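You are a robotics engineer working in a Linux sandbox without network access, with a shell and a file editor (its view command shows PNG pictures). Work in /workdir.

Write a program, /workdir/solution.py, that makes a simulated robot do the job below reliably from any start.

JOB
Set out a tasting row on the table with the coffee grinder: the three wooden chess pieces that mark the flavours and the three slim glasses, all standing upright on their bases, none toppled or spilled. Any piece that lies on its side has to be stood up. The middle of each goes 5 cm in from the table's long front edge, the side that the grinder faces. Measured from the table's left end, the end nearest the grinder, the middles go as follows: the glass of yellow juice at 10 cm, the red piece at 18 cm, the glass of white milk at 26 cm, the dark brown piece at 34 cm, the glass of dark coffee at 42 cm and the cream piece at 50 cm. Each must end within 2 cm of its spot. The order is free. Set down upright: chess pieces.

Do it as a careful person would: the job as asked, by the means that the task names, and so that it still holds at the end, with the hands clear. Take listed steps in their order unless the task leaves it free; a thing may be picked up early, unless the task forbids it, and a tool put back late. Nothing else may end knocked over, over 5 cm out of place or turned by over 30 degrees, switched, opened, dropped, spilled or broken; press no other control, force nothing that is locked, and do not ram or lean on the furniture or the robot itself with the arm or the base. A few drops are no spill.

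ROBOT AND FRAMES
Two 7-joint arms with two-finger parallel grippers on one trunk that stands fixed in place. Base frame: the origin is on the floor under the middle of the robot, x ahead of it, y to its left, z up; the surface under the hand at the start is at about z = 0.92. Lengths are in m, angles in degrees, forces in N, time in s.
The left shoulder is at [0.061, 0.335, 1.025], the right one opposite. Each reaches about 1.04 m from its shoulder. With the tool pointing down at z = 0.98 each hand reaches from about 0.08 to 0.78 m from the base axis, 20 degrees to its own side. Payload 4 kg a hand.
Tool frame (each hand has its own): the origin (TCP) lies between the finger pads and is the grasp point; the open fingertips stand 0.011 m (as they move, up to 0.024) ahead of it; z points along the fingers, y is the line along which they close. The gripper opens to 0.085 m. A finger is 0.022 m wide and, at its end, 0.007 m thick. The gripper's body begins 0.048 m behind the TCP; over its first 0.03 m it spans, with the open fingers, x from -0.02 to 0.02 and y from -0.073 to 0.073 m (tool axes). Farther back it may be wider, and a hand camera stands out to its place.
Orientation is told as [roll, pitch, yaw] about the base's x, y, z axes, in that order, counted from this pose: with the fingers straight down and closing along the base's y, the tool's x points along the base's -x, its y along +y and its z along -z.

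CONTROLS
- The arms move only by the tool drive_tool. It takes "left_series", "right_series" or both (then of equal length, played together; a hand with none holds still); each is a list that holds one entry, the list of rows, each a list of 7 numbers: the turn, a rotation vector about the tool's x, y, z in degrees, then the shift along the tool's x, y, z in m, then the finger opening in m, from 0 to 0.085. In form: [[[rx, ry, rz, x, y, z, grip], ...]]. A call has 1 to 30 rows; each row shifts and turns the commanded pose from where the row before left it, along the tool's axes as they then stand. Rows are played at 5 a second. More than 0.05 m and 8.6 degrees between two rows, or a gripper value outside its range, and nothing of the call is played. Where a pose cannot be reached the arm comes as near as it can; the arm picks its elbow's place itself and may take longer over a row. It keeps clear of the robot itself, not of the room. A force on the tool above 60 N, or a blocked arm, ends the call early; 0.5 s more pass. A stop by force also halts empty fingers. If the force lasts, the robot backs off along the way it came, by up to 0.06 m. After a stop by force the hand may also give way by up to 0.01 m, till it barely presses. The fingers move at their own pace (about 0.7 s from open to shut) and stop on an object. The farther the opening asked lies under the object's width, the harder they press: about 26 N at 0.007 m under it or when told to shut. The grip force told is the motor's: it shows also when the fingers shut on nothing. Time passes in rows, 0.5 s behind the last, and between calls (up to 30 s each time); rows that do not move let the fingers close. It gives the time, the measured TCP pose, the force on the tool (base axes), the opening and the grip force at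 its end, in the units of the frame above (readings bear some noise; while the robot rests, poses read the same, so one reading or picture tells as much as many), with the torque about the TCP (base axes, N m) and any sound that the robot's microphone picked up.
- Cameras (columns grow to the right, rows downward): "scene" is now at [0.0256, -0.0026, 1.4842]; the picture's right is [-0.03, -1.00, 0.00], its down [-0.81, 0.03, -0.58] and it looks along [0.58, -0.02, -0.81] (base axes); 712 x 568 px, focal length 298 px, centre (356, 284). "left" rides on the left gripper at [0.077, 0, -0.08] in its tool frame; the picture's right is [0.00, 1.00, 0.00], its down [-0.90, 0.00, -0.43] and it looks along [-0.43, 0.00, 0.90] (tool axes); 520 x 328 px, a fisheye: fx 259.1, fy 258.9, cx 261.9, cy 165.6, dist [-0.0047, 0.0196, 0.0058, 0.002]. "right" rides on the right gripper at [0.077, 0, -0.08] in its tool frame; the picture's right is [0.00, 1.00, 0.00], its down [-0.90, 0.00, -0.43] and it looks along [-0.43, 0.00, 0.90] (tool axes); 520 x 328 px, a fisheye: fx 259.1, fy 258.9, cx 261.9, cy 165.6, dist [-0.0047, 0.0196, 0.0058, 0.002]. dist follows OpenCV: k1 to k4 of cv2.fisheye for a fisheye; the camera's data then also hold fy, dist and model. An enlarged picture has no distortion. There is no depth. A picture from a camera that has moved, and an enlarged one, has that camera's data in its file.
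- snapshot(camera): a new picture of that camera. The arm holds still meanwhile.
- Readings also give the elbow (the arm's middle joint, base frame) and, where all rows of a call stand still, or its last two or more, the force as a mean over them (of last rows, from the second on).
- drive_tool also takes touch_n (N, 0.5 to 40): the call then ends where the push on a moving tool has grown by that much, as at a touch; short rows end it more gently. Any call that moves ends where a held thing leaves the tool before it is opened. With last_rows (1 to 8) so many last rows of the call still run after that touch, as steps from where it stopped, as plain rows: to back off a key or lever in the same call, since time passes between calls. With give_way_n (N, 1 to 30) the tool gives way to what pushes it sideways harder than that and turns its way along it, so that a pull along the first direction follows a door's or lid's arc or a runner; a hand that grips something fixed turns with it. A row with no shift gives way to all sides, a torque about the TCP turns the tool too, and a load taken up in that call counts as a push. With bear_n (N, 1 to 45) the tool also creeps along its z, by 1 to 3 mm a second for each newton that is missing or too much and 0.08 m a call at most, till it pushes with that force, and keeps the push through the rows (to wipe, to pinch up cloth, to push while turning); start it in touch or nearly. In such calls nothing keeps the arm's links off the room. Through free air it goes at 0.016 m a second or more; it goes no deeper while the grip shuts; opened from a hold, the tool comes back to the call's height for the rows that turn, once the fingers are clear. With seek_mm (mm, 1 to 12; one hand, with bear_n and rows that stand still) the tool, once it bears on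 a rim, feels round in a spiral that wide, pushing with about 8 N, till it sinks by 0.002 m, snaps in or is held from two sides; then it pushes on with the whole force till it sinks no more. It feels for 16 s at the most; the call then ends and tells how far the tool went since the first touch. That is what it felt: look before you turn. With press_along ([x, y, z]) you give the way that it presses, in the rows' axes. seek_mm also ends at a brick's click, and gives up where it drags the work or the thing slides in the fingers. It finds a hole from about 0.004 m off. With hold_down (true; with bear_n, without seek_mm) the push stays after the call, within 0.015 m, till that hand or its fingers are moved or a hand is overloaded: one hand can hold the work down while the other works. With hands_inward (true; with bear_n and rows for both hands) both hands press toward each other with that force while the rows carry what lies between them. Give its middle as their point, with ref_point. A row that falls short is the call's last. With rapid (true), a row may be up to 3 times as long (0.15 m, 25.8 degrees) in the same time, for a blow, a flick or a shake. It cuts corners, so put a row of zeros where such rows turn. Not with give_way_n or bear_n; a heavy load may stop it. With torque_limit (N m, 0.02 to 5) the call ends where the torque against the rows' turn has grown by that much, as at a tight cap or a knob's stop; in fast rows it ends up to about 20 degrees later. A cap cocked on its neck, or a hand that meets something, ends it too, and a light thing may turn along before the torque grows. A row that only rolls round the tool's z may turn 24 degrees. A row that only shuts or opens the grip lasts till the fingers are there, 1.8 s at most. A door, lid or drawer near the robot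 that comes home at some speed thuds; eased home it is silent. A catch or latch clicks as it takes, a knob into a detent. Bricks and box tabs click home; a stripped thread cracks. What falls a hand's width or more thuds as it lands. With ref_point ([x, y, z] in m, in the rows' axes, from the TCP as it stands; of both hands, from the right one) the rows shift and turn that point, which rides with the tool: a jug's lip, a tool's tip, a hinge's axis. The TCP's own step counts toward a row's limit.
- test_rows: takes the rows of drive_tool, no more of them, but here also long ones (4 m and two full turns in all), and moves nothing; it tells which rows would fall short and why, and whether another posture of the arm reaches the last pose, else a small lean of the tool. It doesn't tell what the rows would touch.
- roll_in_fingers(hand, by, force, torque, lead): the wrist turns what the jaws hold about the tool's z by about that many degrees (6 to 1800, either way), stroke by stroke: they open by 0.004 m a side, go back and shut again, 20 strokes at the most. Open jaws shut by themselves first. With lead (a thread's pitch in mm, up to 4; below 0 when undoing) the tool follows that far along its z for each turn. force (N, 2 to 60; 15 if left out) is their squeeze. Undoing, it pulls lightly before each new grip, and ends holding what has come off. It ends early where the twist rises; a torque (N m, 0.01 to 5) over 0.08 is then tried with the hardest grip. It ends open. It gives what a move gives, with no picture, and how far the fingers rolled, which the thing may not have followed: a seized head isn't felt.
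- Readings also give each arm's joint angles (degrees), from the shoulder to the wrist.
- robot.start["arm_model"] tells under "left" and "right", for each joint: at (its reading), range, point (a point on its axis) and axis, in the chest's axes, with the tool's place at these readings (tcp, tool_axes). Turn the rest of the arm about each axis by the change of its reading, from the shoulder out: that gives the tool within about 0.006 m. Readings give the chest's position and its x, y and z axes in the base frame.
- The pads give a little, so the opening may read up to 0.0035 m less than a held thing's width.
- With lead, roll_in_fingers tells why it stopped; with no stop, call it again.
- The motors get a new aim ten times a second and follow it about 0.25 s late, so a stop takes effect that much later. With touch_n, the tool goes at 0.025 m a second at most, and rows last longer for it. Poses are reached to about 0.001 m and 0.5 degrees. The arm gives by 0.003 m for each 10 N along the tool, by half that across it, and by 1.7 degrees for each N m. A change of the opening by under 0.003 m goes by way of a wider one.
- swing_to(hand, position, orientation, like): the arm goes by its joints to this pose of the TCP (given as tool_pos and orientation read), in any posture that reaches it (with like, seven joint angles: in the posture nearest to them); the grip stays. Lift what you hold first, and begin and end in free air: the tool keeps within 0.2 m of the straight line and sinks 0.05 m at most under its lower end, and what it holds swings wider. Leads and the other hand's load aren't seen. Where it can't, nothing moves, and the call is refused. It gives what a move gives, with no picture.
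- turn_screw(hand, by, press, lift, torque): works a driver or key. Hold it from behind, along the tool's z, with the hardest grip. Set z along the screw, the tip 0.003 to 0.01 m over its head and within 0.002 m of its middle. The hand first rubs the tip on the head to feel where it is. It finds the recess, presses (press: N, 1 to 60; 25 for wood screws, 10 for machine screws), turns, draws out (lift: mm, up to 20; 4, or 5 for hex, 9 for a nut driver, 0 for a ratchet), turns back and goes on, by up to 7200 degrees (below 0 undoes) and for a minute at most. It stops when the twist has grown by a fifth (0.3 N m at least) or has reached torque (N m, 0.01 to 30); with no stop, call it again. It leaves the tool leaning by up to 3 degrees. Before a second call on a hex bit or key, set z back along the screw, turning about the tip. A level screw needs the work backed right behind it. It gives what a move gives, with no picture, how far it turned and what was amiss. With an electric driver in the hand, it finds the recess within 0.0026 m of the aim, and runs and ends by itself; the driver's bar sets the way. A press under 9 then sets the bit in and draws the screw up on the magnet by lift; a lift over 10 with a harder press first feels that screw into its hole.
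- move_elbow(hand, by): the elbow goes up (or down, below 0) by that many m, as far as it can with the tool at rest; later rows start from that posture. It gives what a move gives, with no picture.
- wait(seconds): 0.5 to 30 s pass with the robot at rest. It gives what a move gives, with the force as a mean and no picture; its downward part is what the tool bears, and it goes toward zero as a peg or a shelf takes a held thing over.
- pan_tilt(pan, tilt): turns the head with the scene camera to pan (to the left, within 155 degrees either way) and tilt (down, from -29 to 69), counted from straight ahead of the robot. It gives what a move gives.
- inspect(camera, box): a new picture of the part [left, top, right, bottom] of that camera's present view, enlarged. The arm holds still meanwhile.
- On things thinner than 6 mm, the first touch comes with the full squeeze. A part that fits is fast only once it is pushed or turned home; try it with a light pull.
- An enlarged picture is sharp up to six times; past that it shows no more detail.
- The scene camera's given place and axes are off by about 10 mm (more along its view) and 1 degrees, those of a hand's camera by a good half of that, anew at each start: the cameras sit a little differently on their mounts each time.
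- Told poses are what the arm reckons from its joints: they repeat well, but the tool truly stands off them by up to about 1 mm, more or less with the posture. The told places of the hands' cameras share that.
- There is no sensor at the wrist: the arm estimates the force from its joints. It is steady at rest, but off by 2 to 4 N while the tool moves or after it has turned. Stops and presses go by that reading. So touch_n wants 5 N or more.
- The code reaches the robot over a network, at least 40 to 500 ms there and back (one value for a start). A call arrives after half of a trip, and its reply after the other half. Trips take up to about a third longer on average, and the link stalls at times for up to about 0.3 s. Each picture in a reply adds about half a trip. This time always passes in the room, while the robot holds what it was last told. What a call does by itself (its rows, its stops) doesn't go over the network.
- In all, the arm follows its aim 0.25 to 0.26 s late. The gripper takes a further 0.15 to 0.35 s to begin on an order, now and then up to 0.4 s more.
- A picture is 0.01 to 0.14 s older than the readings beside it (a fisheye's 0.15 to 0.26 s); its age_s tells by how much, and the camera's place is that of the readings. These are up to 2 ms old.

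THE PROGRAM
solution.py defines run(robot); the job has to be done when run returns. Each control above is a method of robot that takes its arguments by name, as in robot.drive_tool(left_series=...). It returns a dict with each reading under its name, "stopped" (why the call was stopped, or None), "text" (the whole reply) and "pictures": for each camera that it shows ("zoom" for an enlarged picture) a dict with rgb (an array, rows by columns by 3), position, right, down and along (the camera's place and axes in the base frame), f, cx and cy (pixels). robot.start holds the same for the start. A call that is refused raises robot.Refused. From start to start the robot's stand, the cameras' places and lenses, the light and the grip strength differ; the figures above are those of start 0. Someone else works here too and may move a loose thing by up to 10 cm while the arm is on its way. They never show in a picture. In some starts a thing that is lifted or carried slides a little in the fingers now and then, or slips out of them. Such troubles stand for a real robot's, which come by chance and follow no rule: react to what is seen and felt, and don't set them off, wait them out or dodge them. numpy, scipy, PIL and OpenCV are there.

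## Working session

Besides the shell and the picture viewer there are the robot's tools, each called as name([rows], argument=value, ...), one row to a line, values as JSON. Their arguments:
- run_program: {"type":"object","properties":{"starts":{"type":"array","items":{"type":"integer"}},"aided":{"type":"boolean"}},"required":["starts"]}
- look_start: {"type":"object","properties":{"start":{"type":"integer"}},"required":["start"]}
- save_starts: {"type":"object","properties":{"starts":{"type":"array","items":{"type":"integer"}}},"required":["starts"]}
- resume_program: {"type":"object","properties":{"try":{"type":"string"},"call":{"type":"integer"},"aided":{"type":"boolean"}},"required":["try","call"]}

Start 0 reads:
t: 0.0
left_tool_pos: [0.376, 0.2642, 1.165]
left_orientation: [0.0, 0.1, 0.0]
left_wrist_force: [0.0, 0.0, 0.0]
left_moment: [0.0, 0.0, 0.0]
left_grip_width: 0.0853
left_finger_force: 0.0
left_joint angles: [7.6, 1.5, -4.0, 83.2, 0.1, 95.4, 168.3]
left_elbow: [0.0708, 0.3338, 1.4451]
right_tool_pos: [0.372, -0.0555, 1.1649]
right_orientation: [0.0, 0.0, 0.0]
right_wrist_force: [0.0, 0.0, 0.0]
right_moment: [0.0, 0.0, 0.0]
right_grip_width: 0.0853
right_finger_force: 0.2
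right_joint angles: [41.7, 14.3, 0.8, 68.0, -0.2, 97.7, 139.0]
right_elbow: [0.1409, -0.265, 1.4321]
chest position: [-0.0001, 0.0002, 1.0249]
chest axes: [[1.0, -0.0002, 0.0], [0.0002, 1.0, 0.0], [0.0, 0.0, 1.0]]
head pan, tilt: [-1.8, 54.2]
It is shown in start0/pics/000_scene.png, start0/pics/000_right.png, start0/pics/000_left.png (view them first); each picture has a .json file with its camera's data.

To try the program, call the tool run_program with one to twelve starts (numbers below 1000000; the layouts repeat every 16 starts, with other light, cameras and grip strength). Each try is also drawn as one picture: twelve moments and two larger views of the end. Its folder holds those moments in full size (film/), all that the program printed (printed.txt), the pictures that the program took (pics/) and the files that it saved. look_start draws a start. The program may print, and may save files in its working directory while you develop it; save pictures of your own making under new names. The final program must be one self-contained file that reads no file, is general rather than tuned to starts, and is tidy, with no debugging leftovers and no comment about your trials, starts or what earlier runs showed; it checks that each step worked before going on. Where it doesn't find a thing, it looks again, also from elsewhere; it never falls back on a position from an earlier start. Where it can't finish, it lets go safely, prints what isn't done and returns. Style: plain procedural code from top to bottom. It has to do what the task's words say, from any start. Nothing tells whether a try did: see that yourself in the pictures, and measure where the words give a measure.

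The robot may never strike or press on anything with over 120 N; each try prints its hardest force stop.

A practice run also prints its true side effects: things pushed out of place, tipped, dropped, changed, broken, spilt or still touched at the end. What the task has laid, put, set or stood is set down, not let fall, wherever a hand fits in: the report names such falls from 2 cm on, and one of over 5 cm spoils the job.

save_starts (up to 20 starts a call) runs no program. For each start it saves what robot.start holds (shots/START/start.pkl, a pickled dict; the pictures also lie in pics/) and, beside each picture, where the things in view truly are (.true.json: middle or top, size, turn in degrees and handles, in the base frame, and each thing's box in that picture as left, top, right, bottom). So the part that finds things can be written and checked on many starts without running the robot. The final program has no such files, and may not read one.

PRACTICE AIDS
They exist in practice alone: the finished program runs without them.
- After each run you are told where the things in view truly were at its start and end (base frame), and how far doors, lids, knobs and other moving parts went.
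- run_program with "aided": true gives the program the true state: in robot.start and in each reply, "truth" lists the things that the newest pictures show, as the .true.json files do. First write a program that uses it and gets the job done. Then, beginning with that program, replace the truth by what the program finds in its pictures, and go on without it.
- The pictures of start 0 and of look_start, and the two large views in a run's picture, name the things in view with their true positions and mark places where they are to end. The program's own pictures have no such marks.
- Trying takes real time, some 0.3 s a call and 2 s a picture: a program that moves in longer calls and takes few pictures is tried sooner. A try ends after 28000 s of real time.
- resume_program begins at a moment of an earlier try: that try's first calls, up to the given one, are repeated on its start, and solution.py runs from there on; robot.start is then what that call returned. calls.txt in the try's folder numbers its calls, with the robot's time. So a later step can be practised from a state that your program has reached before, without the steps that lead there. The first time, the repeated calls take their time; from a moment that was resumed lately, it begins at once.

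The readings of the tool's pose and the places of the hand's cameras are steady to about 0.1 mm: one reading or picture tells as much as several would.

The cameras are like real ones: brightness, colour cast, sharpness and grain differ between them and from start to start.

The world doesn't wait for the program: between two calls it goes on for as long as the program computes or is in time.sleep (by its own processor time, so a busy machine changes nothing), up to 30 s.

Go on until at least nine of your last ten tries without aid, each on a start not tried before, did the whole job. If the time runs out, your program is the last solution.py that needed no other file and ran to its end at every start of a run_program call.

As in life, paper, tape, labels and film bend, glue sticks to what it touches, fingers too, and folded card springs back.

```bash
cd /workdir; ls -laR . | head -50; cat start0/pics/*.json; nproc; python3 -c "import cv2, scipy, numpy; print(cv2.__version__, scipy.__version__, numpy.__version__)"; pip list 2>/dev/null
```

```text
.:
total 16
drwxr-xr-x  4 agent agent 4096 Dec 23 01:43 .
drwxr-xr-x 22 root  root  4096 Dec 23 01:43 ..
drwxr-xr-x  2 agent agent 4096 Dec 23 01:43 pics
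drwxr-xr-x  3 agent agent 4096 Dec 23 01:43 start0

./pics:
total 8
drwxr-xr-x 2 agent agent 4096 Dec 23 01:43 .
drwxr-xr-x 4 agent agent 4096 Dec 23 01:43 ..

./start0:
total 12
drwxr-xr-x 3 agent agent 4096 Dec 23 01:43 .
drwxr-xr-x 4 agent agent 4096 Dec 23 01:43 ..
drwxr-xr-x 2 agent agent 4096 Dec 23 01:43 pics

./start0/pics:
total 1040
drwxr-xr-x 2 agent agent   4096 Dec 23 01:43 .
drwxr-xr-x 3 agent agent   4096 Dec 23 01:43 ..
-rw-r--r-- 1 agent agent    269 Jan  1  1970 000_left.json
-rw-r--r-- 1 agent agent 219363 Jan  1  1970 000_left.png
-rw-r--r-- 1 agent agent    269 Jan  1  1970 000_right.json
-rw-r--r-- 1 agent agent 225519 Jan  1  1970 000_right.png
-rw-r--r-- 1 agent agent    199 Jan  1  1970 000_scene.json
-rw-r--r-- 1 agent agent 591481 Jan  1  1970 000_scene.png
{"position": [0.2998, 0.2629, 1.2447], "right": [-0.001, 1.0, -0.0005], "down": [0.9038, 0.0012, 0.428], "along": [0.428, -0.0001, -0.9038], "f": 259.1, "cx": 261.9, "cy": 165.6, "fy": 258.9, "dist": [-0.0047, 0.0196, 0.0058, 0.002], "model": "fisheye", "age_s": 0.245}{"position": [0.2954, -0.0552, 1.2438], "right": [0.0004, 1.0, -0.0008], "down": [0.9029, 0.0, 0.4298], "along": [0.4298, -0.0009, -0.9029], "f": 259.1, "cx": 261.9, "cy": 165.6, "fy": 258.9, "dist": [-0.0047, 0.0196, 0.0058, 0.002], "model": "fisheye", "age_s": 0.226}{"position": [0.0256, -0.0026, 1.4842], "right": [-0.0323, -0.9995, 0.0], "down": [-0.811, 0.0262, -0.5844], "along": [0.5841, -0.0189, -0.8115], "f": 297.7, "cx": 356.0, "cy": 284.0, "age_s": 0.024}2
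4.12.0 1.16.1 2.3.5
```

View /workdir/start0/pics/000_scene.png

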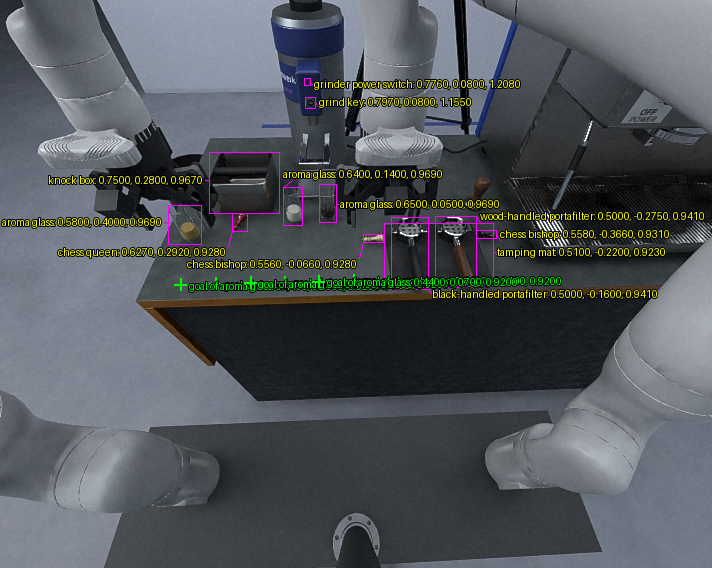

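View /workdir/start0/pics/000_right.png

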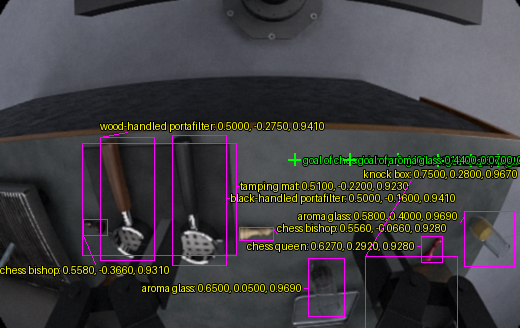

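View /workdir/start0/pics/000_left.png

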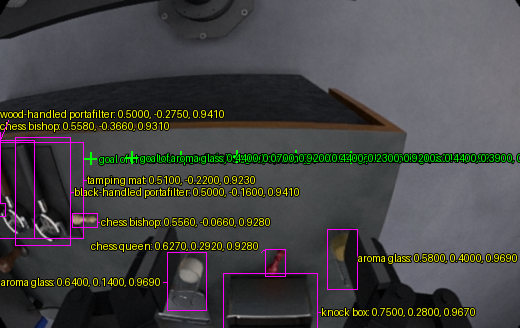

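save_starts(starts=[0,1,2,3,4,5,6,7,8,9,10,11,12,13,14,15,16,17,18,19])

```text
shots/0: start.pkl, pics/000_scene.true.json, pics/000_right.true.json, pics/000_left.true.json
shots/1: start.pkl, pics/000_scene.true.json, pics/000_right.true.json, pics/000_left.true.json
shots/2: start.pkl, pics/000_scene.true.json, pics/000_right.true.json, pics/000_left.true.json
shots/3: start.pkl, pics/000_scene.true.json, pics/000_right.true.json, pics/000_left.true.json
shots/4: start.pkl, pics/000_scene.true.json, pics/000_right.true.json, pics/000_left.true.json
shots/5: start.pkl, pics/000_scene.true.json, pics/000_right.true.json, pics/000_left.true.json
shots/6: start.pkl, pics/000_scene.true.json, pics/000_right.true.json, pics/000_left.true.json
shots/7: start.pkl, pics/000_scene.true.json, pics/000_right.true.json, pics/000_left.true.json
shots/8: start.pkl, pics/000_scene.true.json, pics/000_right.true.json, pics/000_left.true.json
shots/9: start.pkl, pics/000_scene.true.json, pics/000_right.true.json, pics/000_left.true.json
shots/10: start.pkl, pics/000_scene.true.json, pics/000_right.true.json, pics/000_left.true.json
shots/11: start.pkl, pics/000_scene.true.json, pics/000_right.true.json, pics/000_left.true.json
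shots/12: start.pkl, pics/000_scene.true.json, pics/000_right.true.json, pics/000_left.true.json
shots/13: start.pkl, pics/000_scene.true.json, pics/000_right.true.json, pics/000_left.true.json
shots/14: start.pkl, pics/000_scene.true.json, pics/000_right.true.json, pics/000_left.true.json
shots/15: start.pkl, pics/000_scene.true.json, pics/000_right.true.json, pics/000_left.true.json
shots/16: start.pkl, pics/000_scene.true.json, pics/000_right.true.json, pics/000_left.true.json
shots/17: start.pkl, pics/000_scene.true.json, pics/000_right.true.json, pics/000_left.true.json
shots/18: start.pkl, pics/000_scene.true.json, pics/000_right.true.json, pics/000_left.true.json
shots/19: start.pkl, pics/000_scene.true.json, pics/000_right.true.json, pics/000_left.true.json
```

```bash
cd /workdir; ls shots/0 shots/0/pics; cat shots/0/pics/000_scene.true.json; python3 -c "
import pickle
d=pickle.load(open('shots/0/start.pkl','rb'))
for k,v in d.items():
    if k=='pictures':
        for c,p in v.items(): print(c,{a:(b if a!='rgb' else b.shape) for a,b in p.items()})
    else: print(k,':',v)
"
```

```text
shots/0:
pics
start.pkl

shots/0/pics:
000_left.json
000_left.png
000_left.true.json
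000_right.json
000_right.png
000_right.true.json
000_scene.json
000_scene.png
000_scene.true.json
{"time_s": 0.0, "things": [{"name": "chess queen", "centre": [0.627, 0.292, 0.928], "size": [0.022, 0.022, 0.054], "yaw": -110.0, "tilt": 95, "foot_top_z": [0.913, 0.944], "box": [232, 213, 247, 231]}, {"name": "machine table", "top": [0.53, 0.05, 0.92], "size": [0.76, 0.22], "yaw": -90.0}, {"name": "chess bishop", "centre": [0.558, -0.366, 0.931], "size": [0.022, 0.022, 0.05], "yaw": 2.0, "tilt": 102, "foot_top_z": [0.913, 0.95], "box": [476, 230, 496, 238]}, {"name": "chess bishop", "centre": [0.556, -0.066, 0.928], "size": [0.022, 0.022, 0.05], "yaw": -180.0, "tilt": 95, "foot_top_z": [0.913, 0.944], "box": [363, 234, 383, 242]}, {"name": "aroma glass", "centre": [0.58, 0.4, 0.969], "size": [0.039, 0.039, 0.098], "yaw": -90.0, "tilt": 0, "foot_top_z": [0.92, 1.018], "box": [168, 205, 201, 244]}, {"name": "aroma glass", "centre": [0.64, 0.14, 0.969], "size": [0.039, 0.039, 0.098], "yaw": -90.0, "tilt": 0, "foot_top_z": [0.92, 1.018], "box": [283, 187, 302, 225]}, {"name": "aroma glass", "centre": [0.65, 0.05, 0.969], "size": [0.039, 0.039, 0.098], "yaw": -90.0, "tilt": 0, "foot_top_z": [0.92, 1.018], "box": [319, 184, 336, 222]}, {"name": "black-handled portafilter", "centre": [0.5, -0.16, 0.941], "size": [0.089, 0.21, 0.03], "yaw": -90.0, "tilt": 0, "foot_top_z": [0.926, 0.956], "handles": [[0.45, -0.16, 0.939]], "box": [391, 217, 428, 289]}, {"name": "tamping mat", "centre": [0.51, -0.22, 0.923], "size": [0.24, 0.2, 0.006], "yaw": -90.0, "tilt": 0, "foot_top_z": [0.92, 0.926], "box": [384, 223, 493, 286]}, {"name": "wood-handled portafilter", "centre": [0.5, -0.275, 0.941], "size": [0.089, 0.21, 0.03], "yaw": -90.0, "tilt": 0, "foot_top_z": [0.926, 0.956], "handles": [[0.45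, -0.275, 0.939]], "box": [435, 216, 476, 287]}, {"name": "grinder power switch", "centre": [0.776, 0.08, 1.208], "handles": [[0.772, 0.08, 1.21]], "moves": "turns", "axis": [0.0, 1.0, 0.0], "pivot": [0.799, 0.08, 1.197], "now": 50.0, "shut_open": [0.0, 50.0], "box": [304, 78, 310, 85]}, {"name": "knock box", "centre": [0.75, 0.28, 0.967], "size": [0.164, 0.15, 0.095], "yaw": -90.0, "tilt": 0, "foot_top_z": [0.92, 1.015], "box": [209, 152, 279, 213]}, {"name": "grind key", "centre": [0.797, 0.08, 1.155], "handles": [[0.796, 0.08, 1.155]], "moves": "slides", "axis": [1.0, 0.0, 0.0], "now": -0.0, "shut_open": [0.0, 0.002], "box": [305, 97, 315, 108]}]}stopped : None
text : t: 0.0
left_tool_pos: [0.376, 0.2642, 1.165]
left_orientation: [0.0, 0.1, 0.0]
left_wrist_force: [0.0, 0.0, 0.0]
left_moment: [0.0, 0.0, 0.0]
left_grip_width: 0.0853
left_finger_force: 0.0
left_joint angles: [7.6, 1.5, -4.0, 83.2, 0.1, 95.4, 168.3]
left_elbow: [0.0708, 0.3338, 1.4451]
right_tool_pos: [0.372, -0.0555, 1.1649]
right_orientation: [0.0, 0.0, 0.0]
right_wrist_force: [0.0, 0.0, 0.0]
right_moment: [0.0, 0.0, 0.0]
right_grip_width: 0.0853
right_finger_force: 0.2
right_joint angles: [41.7, 14.3, 0.8, 68.0, -0.2, 97.7, 139.0]
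right_elbow: [0.1409, -0.265, 1.4321]
chest position: [-0.0001, 0.0002, 1.0249]
chest axes: [[1.0, -0.0002, 0.0], [0.0002, 1.0, 0.0], [0.0, 0.0, 1.0]]
head pan, tilt: [-1.8, 54.2]
t : 0.0
left_tool_pos : [0.376, 0.2642, 1.165]
left_orientation : [0.0, 0.1, 0.0]
left_wrist_force : [0.0, 0.0, 0.0]
left_moment : [0.0, 0.0, 0.0]
left_grip_width : 0.0853
left_finger_force : 0.0
left_joint angles : [7.6, 1.5, -4.0, 83.2, 0.1, 95.4, 168.3]
left_elbow : [0.0708, 0.3338, 1.4451]
right_tool_pos : [0.372, -0.0555, 1.1649]
right_orientation : [0.0, 0.0, 0.0]
right_wrist_force : [0.0, 0.0, 0.0]
right_moment : [0.0, 0.0, 0.0]
right_grip_width : 0.0853
right_finger_force : 0.2
right_joint angles : [41.7, 14.3, 0.8, 68.0, -0.2, 97.7, 139.0]
right_elbow : [0.1409, -0.265, 1.4321]
chest position : [-0.0001, 0.0002, 1.0249]
chest axes : [[1.0, -0.0002, 0.0], [0.0002, 1.0, 0.0], [0.0, 0.0, 1.0]]
head pan, tilt : [-1.8, 54.2]
scene {'position': array([ 0.0256, -0.0026,  1.4842]), 'right': array([-0.0323, -0.9995,  0.    ]), 'down': array([-0.811 ,  0.0262, -0.5844]), 'along': array([ 0.5841, -0.0189, -0.8115]), 'f': 297.7, 'cx': 356.0, 'cy': 284.0, 'age_s': 0.024, 'rgb': (568, 712, 3)}
right {'position': array([ 0.2954, -0.0552,  1.2438]), 'right': array([ 4.e-04,  1.e+00, -8.e-04]), 'down': array([0.9029, 0.    , 0.4298]), 'along': array([ 4.298e-01, -9.000e-04, -9.029e-01]), 'f': 259.1, 'cx': 261.9, 'cy': 165.6, 'fy': 258.9, 'dist': array([-0.0047,  0.0196,  0.0058,  0.002 ]), 'model': 'fisheye', 'age_s': 0.226, 'rgb': (328, 520, 3)}
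left {'position': array([0.2998, 0.2629, 1.2447]), 'right': array([-1.e-03,  1.e+00, -5.e-04]), 'down': array([0.9038, 0.0012, 0.428 ]), 'along': array([ 4.280e-01, -1.000e-04, -9.038e-01]), 'f': 259.1, 'cx': 261.9, 'cy': 165.6, 'fy': 258.9, 'dist': array([-0.0047,  0.0196,  0.0058,  0.002 ]), 'model': 'fisheye', 'age_s': 0.245, 'rgb': (328, 520, 3)}
arm_model : {'left': {'at': [7.61, 1.52, -4.02, 83.17, 0.11, 95.44, 168.33], 'range': [[-175.0, 175.0], [-126.0, 126.0], [-175.0, 175.0], [2.0, 145.0], [-175.0, 175.0], [-117.0, 117.0], [-175.0, 175.0]], 'point': [[0.06, 0.33, -0.1284], [0.0607, 0.3353, 0.0], [0.0671, 0.3409, 0.2103], [0.0713, 0.3339, 0.4206], [0.2733, 0.2859, 0.4399], [0.3766, 0.2644, 0.4497], [0.3762, 0.2643, 0.2823]], 'axis': [[0.0, 0.0, -1.0], [0.1325, 0.9912, 0.0], [0.0263, -0.0035, 0.9996], [0.2017, 0.9795, -0.0019], [0.9753, -0.2006, 0.0926], [0.2015, 0.9795, 0.0], [-0.0021, 0.0005, -1.0]], 'slides': [False, False, False, False, False, False, False], 'tcp': [0.3759, 0.2644, 0.1402], 'tool_axes': [[-1.0, -0.0008, 0.0021], [-0.0008, 1.0, 0.0005], [-0.0021, 0.0005, -1.0]]}, 'right': {'at': [41.68, 14.31, 0.77, 68.01, -0.2, 97.69, 139.02], 'range': [[-175.0, 175.0], [-126.0, 126.0], [-175.0, 175.0], [2.0, 145.0], [-175.0, 175.0], [-117.0, 117.0], [-175.0, 175.0]], 'point': [[0.06, -0.33, -0.1284], [0.0636, -0.334, 0.0], [0.1067, -0.3042, 0.2038], [0.1413, -0.2648, 0.4077], [0.2931, -0.1245, 0.4355], [0.3723, -0.0556, 0.4496], [0.3721, -0.0555, 0.2822]], 'axis': [[0.0, 0.0, 1.0], [-0.665, 0.7468, 0.0], [-0.1846, -0.1644, -0.969], [-0.6553, 0.7554, -0.0033], [-0.7483, -0.6498, -0.1335], [-0.6556, 0.7551, 0.0001], [0.0004, 0.0001, 1.0]], 'slides': [False, False, False, False, False, False, False], 'tcp': [0.3721, -0.0555, 0.1401], 'tool_axes': [[-1.0, 0.0003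, 0.0004], [0.0003, 1.0, -0.0001], [-0.0004, -0.0001, -1.0]]}}
```

```bash
cd /workdir; mkdir -p dev; python3 -c "
from PIL import Image
for g in range(4):
    W=Image.new('RGB',(1424,1136))
    for i in range(4):
        W.paste(Image.open(f'shots/{g*4+i}/pics/000_scene.png'),((i%2)*712,(i//2)*568))
    W.save(f'dev/m{g}.png')
"
```

```text
(no output)
```

View /workdir/dev/m0.png

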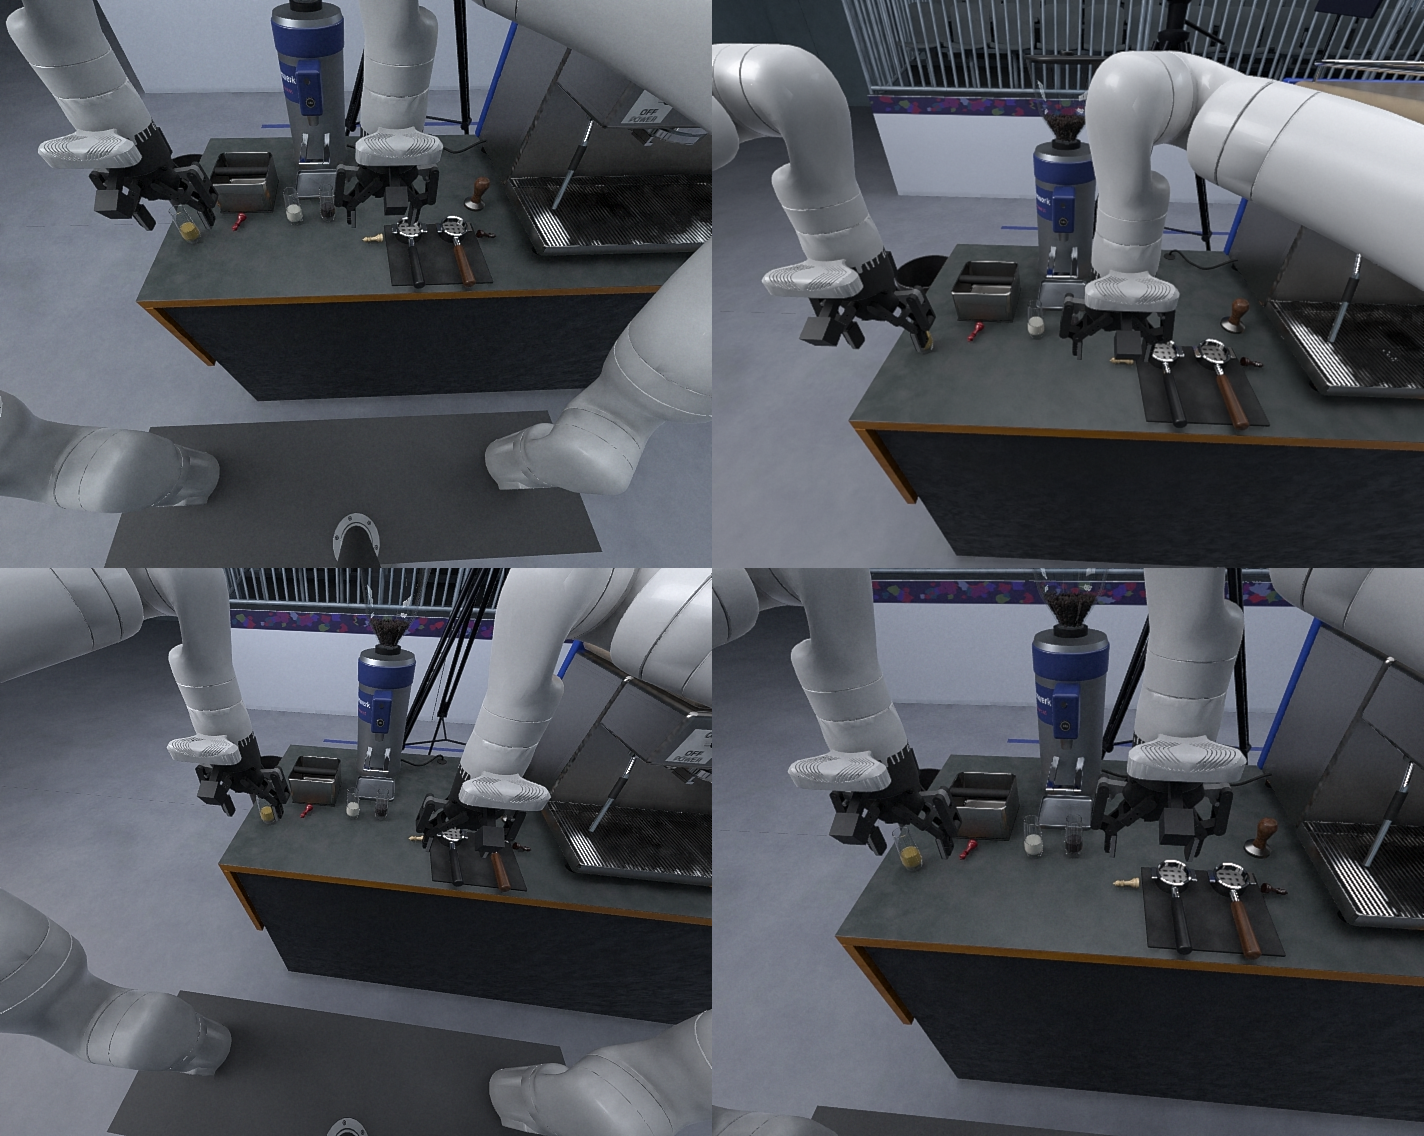

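```bash
cd /workdir; python3 -c "
import json,pickle
for s in range(20):
    th={}
    for c in ['scene','left','right']:
        for t in json.load(open(f'shots/{s}/pics/000_{c}.true.json'))['things']:
            th[(t['name'],tuple(t.get('centre',t.get('top'))))]=t
    d=pickle.load(open(f'shots/{s}/start.pkl','rb'))
    print('==',s,d['left_tool_pos'],d['right_tool_pos'],d['chest position'],d['head pan, tilt'])
    for k,t in sorted(th.items()):
        if 'chess' in k[0] or 'table' in k[0]: print('  ',k[0],k[1],t.get('size'),t.get('yaw'),t.get('tilt'))
    print('   glasses',[k[1] for k in sorted(th) if 'glass' in k[0]], set(tuple(th[k]['size']) for k in th if 'glass' in k[0]))
    print('   ',[(k[0][:8],k[1][:2]) for k in sorted(th) if not any(w in k[0] for w in ['chess','glass','table','grind'])])
"
```

```text
== 0 [0.376, 0.2642, 1.165] [0.372, -0.0555, 1.1649] [-0.0001, 0.0002, 1.0249] [-1.8, 54.2]
   chess bishop (0.556, -0.066, 0.928) [0.022, 0.022, 0.05] -180.0 95
   chess bishop (0.558, -0.366, 0.931) [0.022, 0.022, 0.05] 2.0 102
   chess queen (0.627, 0.292, 0.928) [0.022, 0.022, 0.054] -110.0 95
   machine table (0.53, 0.05, 0.92) [0.76, 0.22] -90.0 None
   glasses [(0.58, 0.4, 0.969), (0.64, 0.14, 0.969), (0.65, 0.05, 0.969)] {(0.039, 0.039, 0.098)}
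    [('black-ha', (0.5, -0.16)), ('knock bo', (0.75, 0.28)), ('tamping ', (0.51, -0.22)), ('wood-han', (0.5, -0.275))]
== 1 [0.377, 0.2639, 1.1656] [0.3717, -0.0574, 1.165] [-0.0002, -0.0, 1.0248] [1.3, 37.0]
   chess bishop (0.556, -0.116, 0.928) [0.022, 0.022, 0.05] -180.0 95
   chess bishop (0.558, -0.416, 0.931) [0.022, 0.022, 0.05] 2.0 102
   chess queen (0.627, 0.242, 0.928) [0.022, 0.022, 0.054] -110.0 95
   machine table (0.53, 0.0, 0.92) [0.76, 0.22] -90.0 None
   glasses [(0.58, 0.35, 0.969), (0.64, 0.09, 0.969), (0.65, 0.0, 0.969)] {(0.039, 0.039, 0.098)}
    [('black-ha', (0.5, -0.21)), ('knock bo', (0.75, 0.23)), ('tamping ', (0.51, -0.27)), ('wood-han', (0.5, -0.325))]
== 2 [0.393, 0.2389, 1.1649] [0.3534, -0.1271, 1.1647] [-0.0002, 0.0002, 1.0247] [6.7, 47.7]
   chess bishop (0.606, -0.116, 0.928) [0.022, 0.022, 0.05] -180.0 95
   chess bishop (0.608, -0.416, 0.931) [0.022, 0.022, 0.05] 2.0 102
   chess queen (0.677, 0.242, 0.928) [0.022, 0.022, 0.054] -110.0 95
   machine table (0.58, 0.0, 0.92) [0.76, 0.22] -90.0 None
   glasses [(0.63, 0.35, 0.969), (0.69, 0.09, 0.969), (0.7, 0.0, 0.969)] {(0.039, 0.039, 0.098)}
    [('black-ha', (0.55, -0.21)), ('tamping ', (0.56, -0.27)), ('wood-han', (0.55, -0.325))]
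== 3 [0.3849, 0.2514, 1.1649] [0.371, -0.0617, 1.1982] [-0.0002, -0.0001, 1.0246] [4.2, 43.4]
   chess bishop (0.556, -0.066, 0.928) [0.022, 0.022, 0.05] -180.0 95
   chess bishop (0.558, -0.366, 0.931) [0.022, 0.022, 0.05] 2.0 102
   chess queen (0.627, 0.292, 0.928) [0.022, 0.022, 0.054] -110.0 95
   machine table (0.53, 0.05, 0.92) [0.76, 0.22] -90.0 None
   glasses [(0.58, 0.4, 0.969), (0.64, 0.14, 0.969), (0.65, 0.05, 0.969)] {(0.039, 0.039, 0.098)}
    [('black-ha', (0.5, -0.16)), ('knock bo', (0.75, 0.28)), ('tamping ', (0.51, -0.22)), ('wood-han', (0.5, -0.275))]
== 4 [0.3185, 0.2006, 1.2155] [0.3696, -0.0715, 1.1652] [0.0, 0.0001, 1.0247] [-2.4, 43.6]
   chess bishop (0.556, -0.116, 0.928) [0.022, 0.022, 0.05] -180.0 95
   chess bishop (0.558, -0.416, 0.931) [0.022, 0.022, 0.05] 2.0 102
   chess queen (0.627, 0.242, 0.928) [0.022, 0.022, 0.054] -110.0 95
   machine table (0.53, 0.0, 0.92) [0.76, 0.22] -90.0 None
   glasses [(0.58, 0.35, 0.969), (0.64, 0.09, 0.969), (0.65, 0.0, 0.969)] {(0.039, 0.039, 0.098)}
    [('black-ha', (0.5, -0.21)), ('tamping ', (0.51, -0.27)), ('wood-han', (0.5, -0.325))]
== 5 [0.4115, 0.2065, 1.1657] [0.3641, -0.0922, 1.1647] [0.0001, 0.0003, 1.0248] [-4.8, 40.9]
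   chess bishop (0.606, -0.116, 0.928) [0.022, 0.022, 0.05] -180.0 95
   chess bishop (0.608, -0.416, 0.931) [0.022, 0.022, 0.05] 2.0 102
   chess queen (0.677, 0.242, 0.928) [0.022, 0.022, 0.054] -110.0 95
   machine table (0.58, 0.0, 0.92) [0.76, 0.22] -90.0 None
   glasses [(0.63, 0.35, 0.969), (0.69, 0.09, 0.969), (0.7, 0.0, 0.969)] {(0.039, 0.039, 0.098)}
    [('black-ha', (0.55, -0.21)), ('knock bo', (0.8, 0.23)), ('tamping ', (0.56, -0.27)), ('wood-han', (0.55, -0.325))]
== 6 [0.3146, 0.2057, 1.2396] [0.3659, -0.0895, 1.1859] [-0.0001, -0.0002, 1.0248] [5.3, 49.1]
   chess bishop (0.556, -0.066, 0.928) [0.022, 0.022, 0.05] -180.0 95
   chess bishop (0.558, -0.366, 0.931) [0.022, 0.022, 0.05] 2.0 102
   chess queen (0.627, 0.292, 0.928) [0.022, 0.022, 0.054] -110.0 95
   machine table (0.53, 0.05, 0.92) [0.76, 0.22] -90.0 None
   glasses [(0.58, 0.4, 0.969), (0.64, 0.14, 0.969), (0.65, 0.05, 0.969)] {(0.039, 0.039, 0.098)}
    [('black-ha', (0.5, -0.16)), ('tamping ', (0.51, -0.22)), ('wood-han', (0.5, -0.275))]
== 7 [0.2765, 0.6055, 1.1963] [0.368, -0.0783, 1.1648] [-0.0, 0.0001, 1.0248] [-4.6, 47.9]
   chess bishop (0.556, -0.116, 0.928) [0.022, 0.022, 0.05] -180.0 95
   chess bishop (0.558, -0.416, 0.931) [0.022, 0.022, 0.05] 2.0 102
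   chess queen (0.627, 0.242, 0.928) [0.022, 0.022, 0.054] -110.0 95
   machine table (0.53, 0.0, 0.92) [0.76, 0.22] -90.0 None
   glasses [(0.58, 0.35, 0.969), (0.64, 0.09, 0.969), (0.65, 0.0, 0.969)] {(0.039, 0.039, 0.098)}
    [('black-ha', (0.5, -0.21)), ('tamping ', (0.51, -0.27)), ('wood-han', (0.5, -0.325))]
== 8 [0.3801, 0.2589, 1.1649] [0.361, -0.1046, 1.1647] [0.0, -0.0002, 1.0248] [1.9, 38.7]
   chess bishop (0.606, -0.116, 0.928) [0.022, 0.022, 0.05] -180.0 95
   chess bishop (0.608, -0.416, 0.931) [0.022, 0.022, 0.05] 2.0 102
   chess queen (0.677, 0.242, 0.928) [0.022, 0.022, 0.054] -110.0 95
   machine table (0.58, 0.0, 0.92) [0.76, 0.22] -90.0 None
   glasses [(0.63, 0.35, 0.969), (0.69, 0.09, 0.969), (0.7, 0.0, 0.969)] {(0.039, 0.039, 0.098)}
    [('black-ha', (0.55, -0.21)), ('tamping ', (0.56, -0.27)), ('wood-han', (0.55, -0.325))]
== 9 [0.3773, 0.2629, 1.1653] [0.3644, -0.0929, 1.1648] [-0.0, 0.0001, 1.0248] [-4.1, 44.9]
   chess bishop (0.556, -0.116, 0.928) [0.022, 0.022, 0.05] -180.0 95
   chess bishop (0.558, -0.416, 0.931) [0.022, 0.022, 0.05] 2.0 102
   chess queen (0.627, 0.242, 0.928) [0.022, 0.022, 0.054] -110.0 95
   machine table (0.53, 0.0, 0.92) [0.76, 0.22] -90.0 None
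   glasses [(0.58, 0.35, 0.969), (0.64, 0.09, 0.969), (0.65, 0.0, 0.969)] {(0.039, 0.039, 0.098)}
    [('black-ha', (0.5, -0.21)), ('knock bo', (0.75, 0.23)), ('tamping ', (0.51, -0.27)), ('wood-han', (0.5, -0.325))]
== 10 [0.3256, 0.1877, 1.1913] [0.3554, -0.1232, 1.1646] [-0.0, -0.0001, 1.0247] [2.4, 52.8]
   chess bishop (0.606, -0.116, 0.928) [0.022, 0.022, 0.05] -180.0 95
   chess bishop (0.608, -0.416, 0.931) [0.022, 0.022, 0.05] 2.0 102
   chess queen (0.677, 0.242, 0.928) [0.022, 0.022, 0.054] -110.0 95
   machine table (0.58, 0.0, 0.92) [0.76, 0.22] -90.0 None
   glasses [(0.63, 0.35, 0.969), (0.69, 0.09, 0.969), (0.7, 0.0, 0.969)] {(0.039, 0.039, 0.098)}
    [('black-ha', (0.55, -0.21)), ('tamping ', (0.56, -0.27)), ('wood-han', (0.55, -0.325))]
== 11 [0.4043, 0.2189, 1.1653] [0.3641, -0.0951, 1.207] [0.0, -0.0, 1.0248] [-6.4, 51.1]
   chess bishop (0.556, -0.116, 0.928) [0.022, 0.022, 0.05] -180.0 95
   chess bishop (0.558, -0.416, 0.931) [0.022, 0.022, 0.05] 2.0 102
   chess queen (0.627, 0.242, 0.928) [0.022, 0.022, 0.054] -110.0 95
   machine table (0.53, 0.0, 0.92) [0.76, 0.22] -90.0 None
   glasses [(0.58, 0.35, 0.969), (0.64, 0.09, 0.969), (0.65, 0.0, 0.969)] {(0.039, 0.039, 0.098)}
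    [('black-ha', (0.5, -0.21)), ('knock bo', (0.75, 0.23)), ('tamping ', (0.51, -0.27)), ('wood-han', (0.5, -0.325))]
== 12 [0.3851, 0.2515, 1.1938] [0.3658, -0.0904, 1.1953] [-0.0001, 0.0, 1.0247] [0.1, 45.5]
   chess bishop (0.606, -0.116, 0.928) [0.022, 0.022, 0.05] -180.0 95
   chess bishop (0.608, -0.416, 0.931) [0.022, 0.022, 0.05] 2.0 102
   chess queen (0.677, 0.242, 0.928) [0.022, 0.022, 0.054] -110.0 95
   machine table (0.58, 0.0, 0.92) [0.76, 0.22] -90.0 None
   glasses [(0.63, 0.35, 0.969), (0.69, 0.09, 0.969), (0.7, 0.0, 0.969)] {(0.039, 0.039, 0.098)}
    [('black-ha', (0.55, -0.21)), ('tamping ', (0.56, -0.27)), ('wood-han', (0.55, -0.325))]
== 13 [0.41, 0.2084, 1.165] [0.3665, -0.0835, 1.165] [-0.0001, -0.0, 1.0248] [-3.9, 48.5]
   chess bishop (0.606, -0.116, 0.928) [0.022, 0.022, 0.05] -180.0 95
   chess bishop (0.608, -0.416, 0.931) [0.022, 0.022, 0.05] 2.0 102
   chess queen (0.677, 0.242, 0.928) [0.022, 0.022, 0.054] -110.0 95
   machine table (0.58, 0.0, 0.92) [0.76, 0.22] -90.0 None
   glasses [(0.63, 0.35, 0.969), (0.69, 0.09, 0.969), (0.7, 0.0, 0.969)] {(0.039, 0.039, 0.098)}
    [('black-ha', (0.55, -0.21)), ('knock bo', (0.8, 0.23)), ('tamping ', (0.56, -0.27)), ('wood-han', (0.55, -0.325))]
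== 14 [0.2804, 0.6028, 1.1904] [0.3642, -0.0931, 1.1649] [-0.0002, -0.0, 1.0249] [5.5, 41.5]
   chess bishop (0.606, -0.116, 0.928) [0.022, 0.022, 0.05] -180.0 95
   chess bishop (0.608, -0.416, 0.931) [0.022, 0.022, 0.05] 2.0 102
   chess queen (0.677, 0.242, 0.928) [0.022, 0.022, 0.054] -110.0 95
   machine table (0.58, 0.0, 0.92) [0.76, 0.22] -90.0 None
   glasses [(0.63, 0.35, 0.969), (0.69, 0.09, 0.969), (0.7, 0.0, 0.969)] {(0.039, 0.039, 0.098)}
    [('black-ha', (0.55, -0.21)), ('tamping ', (0.56, -0.27)), ('wood-han', (0.55, -0.325))]
== 15 [0.3092, 0.2142, 1.2211] [0.3604, -0.1089, 1.2045] [0.0001, 0.0001, 1.0246] [1.1, 45.8]
   chess bishop (0.606, -0.116, 0.928) [0.022, 0.022, 0.05] -180.0 95
   chess bishop (0.608, -0.416, 0.931) [0.022, 0.022, 0.05] 2.0 102
   chess queen (0.677, 0.242, 0.928) [0.022, 0.022, 0.054] -110.0 95
   machine table (0.58, 0.0, 0.92) [0.76, 0.22] -90.0 None
   glasses [(0.63, 0.35, 0.969), (0.69, 0.09, 0.969), (0.7, 0.0, 0.969)] {(0.039, 0.039, 0.098)}
    [('black-ha', (0.55, -0.21)), ('tamping ', (0.56, -0.27)), ('wood-han', (0.55, -0.325))]
== 16 [0.2529, 0.6219, 1.1654] [0.3669, -0.0818, 1.1657] [0.0, -0.0001, 1.0248] [1.7, 35.6]
   chess bishop (0.556, -0.066, 0.928) [0.022, 0.022, 0.05] -180.0 95
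   chess bishop (0.558, -0.366, 0.931) [0.022, 0.022, 0.05] 2.0 102
   chess queen (0.627, 0.292, 0.928) [0.022, 0.022, 0.054] -110.0 95
   machine table (0.53, 0.05, 0.92) [0.76, 0.22] -90.0 None
   glasses [(0.58, 0.4, 0.969), (0.64, 0.14, 0.969), (0.65, 0.05, 0.969)] {(0.039, 0.039, 0.098)}
    [('black-ha', (0.5, -0.16)), ('tamping ', (0.51, -0.22)), ('wood-han', (0.5, -0.275))]
== 17 [0.2762, 0.6055, 1.1646] [0.3693, -0.071, 1.1997] [-0.0, -0.0001, 1.0247] [-3.8, 48.1]
   chess bishop (0.556, -0.116, 0.928) [0.022, 0.022, 0.05] -180.0 95
   chess bishop (0.558, -0.416, 0.931) [0.022, 0.022, 0.05] 2.0 102
   chess queen (0.627, 0.242, 0.928) [0.022, 0.022, 0.054] -110.0 95
   machine table (0.53, 0.0, 0.92) [0.76, 0.22] -90.0 None
   glasses [(0.58, 0.35, 0.969), (0.64, 0.09, 0.969), (0.65, 0.0, 0.969)] {(0.039, 0.039, 0.098)}
    [('black-ha', (0.5, -0.21)), ('tamping ', (0.51, -0.27)), ('wood-han', (0.5, -0.325))]
== 18 [0.2806, 0.6022, 1.2099] [0.366, -0.0888, 1.1649] [-0.0001, 0.0003, 1.0247] [-2.4, 48.0]
   chess bishop (0.606, -0.116, 0.928) [0.022, 0.022, 0.05] -180.0 95
   chess bishop (0.608, -0.416, 0.931) [0.022, 0.022, 0.05] 2.0 102
   chess queen (0.677, 0.242, 0.928) [0.022, 0.022, 0.054] -110.0 95
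   machine table (0.58, 0.0, 0.92) [0.76, 0.22] -90.0 None
   glasses [(0.63, 0.35, 0.969), (0.69, 0.09, 0.969), (0.7, 0.0, 0.969)] {(0.039, 0.039, 0.098)}
    [('black-ha', (0.55, -0.21)), ('tamping ', (0.56, -0.27)), ('wood-han', (0.55, -0.325))]
== 19 [0.3726, 0.2682, 1.1649] [0.457, -0.0527, 1.1652] [-0.0001, -0.0001, 1.0248] [4.1, 43.2]
   chess bishop (0.556, -0.066, 0.928) [0.022, 0.022, 0.05] -180.0 95
   chess bishop (0.558, -0.366, 0.931) [0.022, 0.022, 0.05] 2.0 102
   chess queen (0.627, 0.292, 0.928) [0.022, 0.022, 0.054] -110.0 95
   machine table (0.53, 0.05, 0.92) [0.76, 0.22] -90.0 None
   glasses [(0.58, 0.4, 0.969), (0.64, 0.14, 0.969), (0.65, 0.05, 0.969)] {(0.039, 0.039, 0.098)}
    [('black-ha', (0.5, -0.16)), ('coffee t', (0.69, -0.37)), ('knock bo', (0.75, 0.28)), ('tamping ', (0.51, -0.22)), ('wood-han', (0.5, -0.275))]
```

```bash
cd /workdir; cat > solution.py <<'EOF'
import numpy as np, pickle
from scipy.spatial.transform import Rotation as Rot
R0=np.diag([-1.,1,-1])
def ori2R(o): return Rot.from_euler('xyz',o,degrees=True).as_matrix()@R0
def rows_to(p,R,p2,R2,g):
    rv=Rot.from_matrix(R.T@R2).as_rotvec(); n=int(max(1,np.ceil(np.linalg.norm(p2-p)/0.04),np.ceil(np.degrees(np.linalg.norm(rv))/8)))
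    rows=[];Rc=R
    for i in range(n):
        rows.append([*np.degrees(rv/n),*(Rc.T@(p2-p)/n),g]); Rc=Rc@Rot.from_rotvec(rv/n).as_matrix()
    return [[float(v) for v in r] for r in rows]
def run(robot):
    S=dict(robot.start); log=[]
    def up(r,tag=''):
        S.update(r); log.append((tag,dict(r))); print('##',tag,list(r.get('pictures',{})));print(r['text']); return r
    def go(h,p,o,g=0.085):
        rows=rows_to(np.array(S[h+'_tool_pos']),ori2R(S[h+'_orientation']),np.array(p),ori2R(o),g)
        print(robot.test_rows(**{h+'_series':[rows]}))
        up(robot.drive_tool(**{h+'_series':[rows]}),f'go {h} {p} {o}')
    go('left',[0.3,0.6,1.2],[0,0,30])
    go('right',[0.25,-0.45,1.2],[0,0,-30])
    up(robot.pan_tilt(pan=0,tilt=42),'pan')
    up(robot.snapshot(camera='scene'),'scene')
    up(robot.inspect(camera='scene',box=[130,190,370,380]),'z1')
    up(robot.inspect(camera='scene',box=[340,190,580,380]),'z2')
    go('right',[0.47,-0.33,1.08],[0,0,0])
    up(robot.snapshot(camera='right'),'r')
    up(robot.inspect(camera='right',box=[150,150,310,280]),'rz')
    go('right',[0.5,-0.07,1.02],[0,0,0])
    up(robot.snapshot(camera='right'),'r')
    up(robot.inspect(camera='right',box=[190,160,330,280]),'rz')
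    go('left',[0.54,0.29,1.06],[0,0,0])
    up(robot.snapshot(camera='left'),'l')
    up(robot.inspect(camera='left',box=[190,160,330,280]),'lz')
    pickle.dump(log,open('log.pkl','wb'))
EOF
```

```text
(no output)
```

run_program(starts=[0], aided=true)

```text
start 0: the program ran to its end; ended at 20 s after 20 calls; force stops 0; side effects: none; picture: runs/002_start0/film.png
truly, at the start (base frame, m): chess queen middle [0.627, 0.292, 0.928], turned -110.0 degrees; machine table top [0.53, 0.05, 0.92], turned -90.0 degrees; chess bishop middle [0.558, -0.366, 0.931], turned 2.0 degrees; chess bishop middle [0.556, -0.066, 0.928], turned -180.0 degrees; aroma glass middle [0.58, 0.4, 0.969], turned -90.0 degrees; aroma glass middle [0.64, 0.14, 0.969], turned -90.0 degrees; aroma glass middle [0.65, 0.05, 0.969], turned -90.0 degrees; black-handled portafilter middle [0.5, -0.16, 0.941], turned -90.0 degrees; tamping mat middle [0.51, -0.22, 0.923], turned -90.0 degrees; wood-handled portafilter middle [0.5, -0.275, 0.941], turned -90.0 degrees; grinder power switch middle [0.776, 0.08, 1.208], turned to 50.0 degrees (shut 0.0, open 50.0); knock box middle [0.75, 0.28, 0.967], turned -90.0 degrees; grind key middle [0.797, 0.08, 1.155], slid to -0.0 (shut 0.0, open 0.002)
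truly, at the end (base frame, m): chess queen middle [0.627, 0.292, 0.928], turned -110.0 degrees; machine table top [0.53, 0.05, 0.92], turned -90.0 degrees; chess bishop middle [0.558, -0.366, 0.931], turned 2.0 degrees; chess bishop middle [0.556, -0.066, 0.928], turned -180.0 degrees; aroma glass middle [0.58, 0.4, 0.969], turned -90.0 degrees; aroma glass middle [0.64, 0.14, 0.969], turned -90.0 degrees; aroma glass middle [0.65, 0.05, 0.969], turned -90.0 degrees; black-handled portafilter middle [0.5, -0.16, 0.941], turned -90.0 degrees; tamping mat middle [0.51, -0.22, 0.923], turned -90.0 degrees; wood-handled portafilter middle [0.5, -0.275, 0.941], turned -90.0 degrees; knock box middle [0.75, 0.28, 0.967], turned -90.0 degrees; grinder catch tray middle [0.792, 0.08, 0.927], turned -90.0 degrees; grind key middle [0.797, 0.08, 1.155], slid to -0.0 (shut 0.0, open 0.002); coffee tamper middle [0.69, -0.37, 0.962], turned -90.0 degrees
truly, parts that move: grinder power switch turns from 0 (shut) to 50 (open) degrees: 50 at the start, 50 to 50 on the way, 50 at the end; grind key slides from 0 (shut) to 2 (open) mm: -0 at the start, -0 to -0 on the way, -0 at the end; espresso machine power switch turns from 0 (shut) to 50 (open) degrees: 50 at the start, 50 to 50 on the way, 50 at the end
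z': [0.913, 0.944]}, {'name': 'aroma glass', 'centre': [0.58, 0.4, 0.969], 'size': [0.039, 0.039, 0.098], 'yaw': -90.0, 'tilt': 0, 'foot_top_z': [0.92, 1.018]}, {'name': 'aroma glass', 'centre': [0.64, 0.14, 0.969], 'size': [0.039, 0.039, 0.098], 'yaw': -90.0, 'tilt': 0, 'foot_top_z': [0.92, 1.018]}, {'name': 'aroma glass', 'centre': [0.65, 0.05, 0.969], 'size': [0.039, 0.039, 0.098], 'yaw': -90.0, 'tilt': 0, 'foot_top_z': [0.92, 1.018]}, {'name': 'black-handled portafilter', 'centre': [0.5, -0.16, 0.941], 'size': [0.089, 0.21, 0.03], 'yaw': -90.0, 'tilt': 0, 'foot_top_z': [0.926, 0.956], 'handles': [[0.45, -0.16, 0.939]]}, {'name': 'tamping mat', 'centre': [0.51, -0.22, 0.923], 'size': [0.24, 0.2, 0.006], 'yaw': -90.0, 'tilt': 0, 'foot_top_z': [0.92, 0.926]}, {'name': 'wood-handled portafilter', 'centre': [0.5, -0.275, 0.941], 'size': [0.089, 0.21, 0.03], 'yaw': -90.0, 'tilt': 0, 'foot_top_z': [0.926, 0.956], 'handles': [[0.45, -0.275, 0.939]]}, {'name': 'grinder catch tray', 'centre': [0.792, 0.08, 0.927], 'size': [0.14, 0.13, 0.014], 'yaw': -90.0, 'tilt': 0, 'foot_top_z': [0.92, 0.934]}, {'name': 'grind key', 'centre': [0.797, 0.08, 1.155], 'handles': [[0.796, 0.08, 1.155]], 'moves': 'slides', 'axis': [1.0, 0.0, 0.0], 'now': -0.0, 'shut_open': [0.0, 0.002]}, {'name': 'coffee tamper', 'centre': [0.69, -0.37, 0.962], 'size': [0.058, 0.058, 0.085], 'yaw': -90.0, 'tilt': 0, 'foot_top_z': [0.92, 1.005]}, {'name': 'knock box', 'centre': [0.75, 0.28, 0.967], 'size': [0.164, 0.15, 0.095], 'yaw': -90.0, 'tilt': 0, 'foot_top_z': [0.92, 1.015]}], 'pictures': {}}
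## go left [0.54, 0.29, 1.06] [0, 0, 0] []
t: 19.4
left_tool_pos: [0.5395, 0.29, 1.0613]
left_orientation: [0.2, -0.2, -0.1]
left_wrist_force: [0.0, -1.0, 0.2]
left_moment: [0.18, 0.08, -0.04]
left_grip_width: 0.0853
left_finger_force: 0.1
left_joint angles: [145.2, -38.4, 106.6, 75.2, 36.8, 91.6, 146.9]
left_elbow: [0.2788, 0.465, 1.3579]
right_tool_pos: [0.4996, -0.0702, 1.0193]
right_orientation: [-0.1, 0.0, 0.1]
right_wrist_force: [0.3, -0.2, 2.1]
right_moment: [0.1, 0.03, -0.1]
right_grip_width: 0.0853
right_finger_force: 0.0
right_joint angles: [175.4, -41.9, 113.3, 74.4, 37.9, 87.0, 122.4]
right_elbow: [0.337, -0.338, 1.3419]
left joints allow a turn about the tool's z of: [50.0, -350.0]
chest position: [-0.0001, 0.0002, 1.0249]
chest axes: [[1.0, 0.0, 0.0], [0.0, 1.0, 0.0], [0.0, 0.0, 1.0]]
head pan, tilt: [0.0, 42.0]
## l ['left']
taken
## lz ['zoom']
3.38 times; it has an f, cx and cy of its own
```

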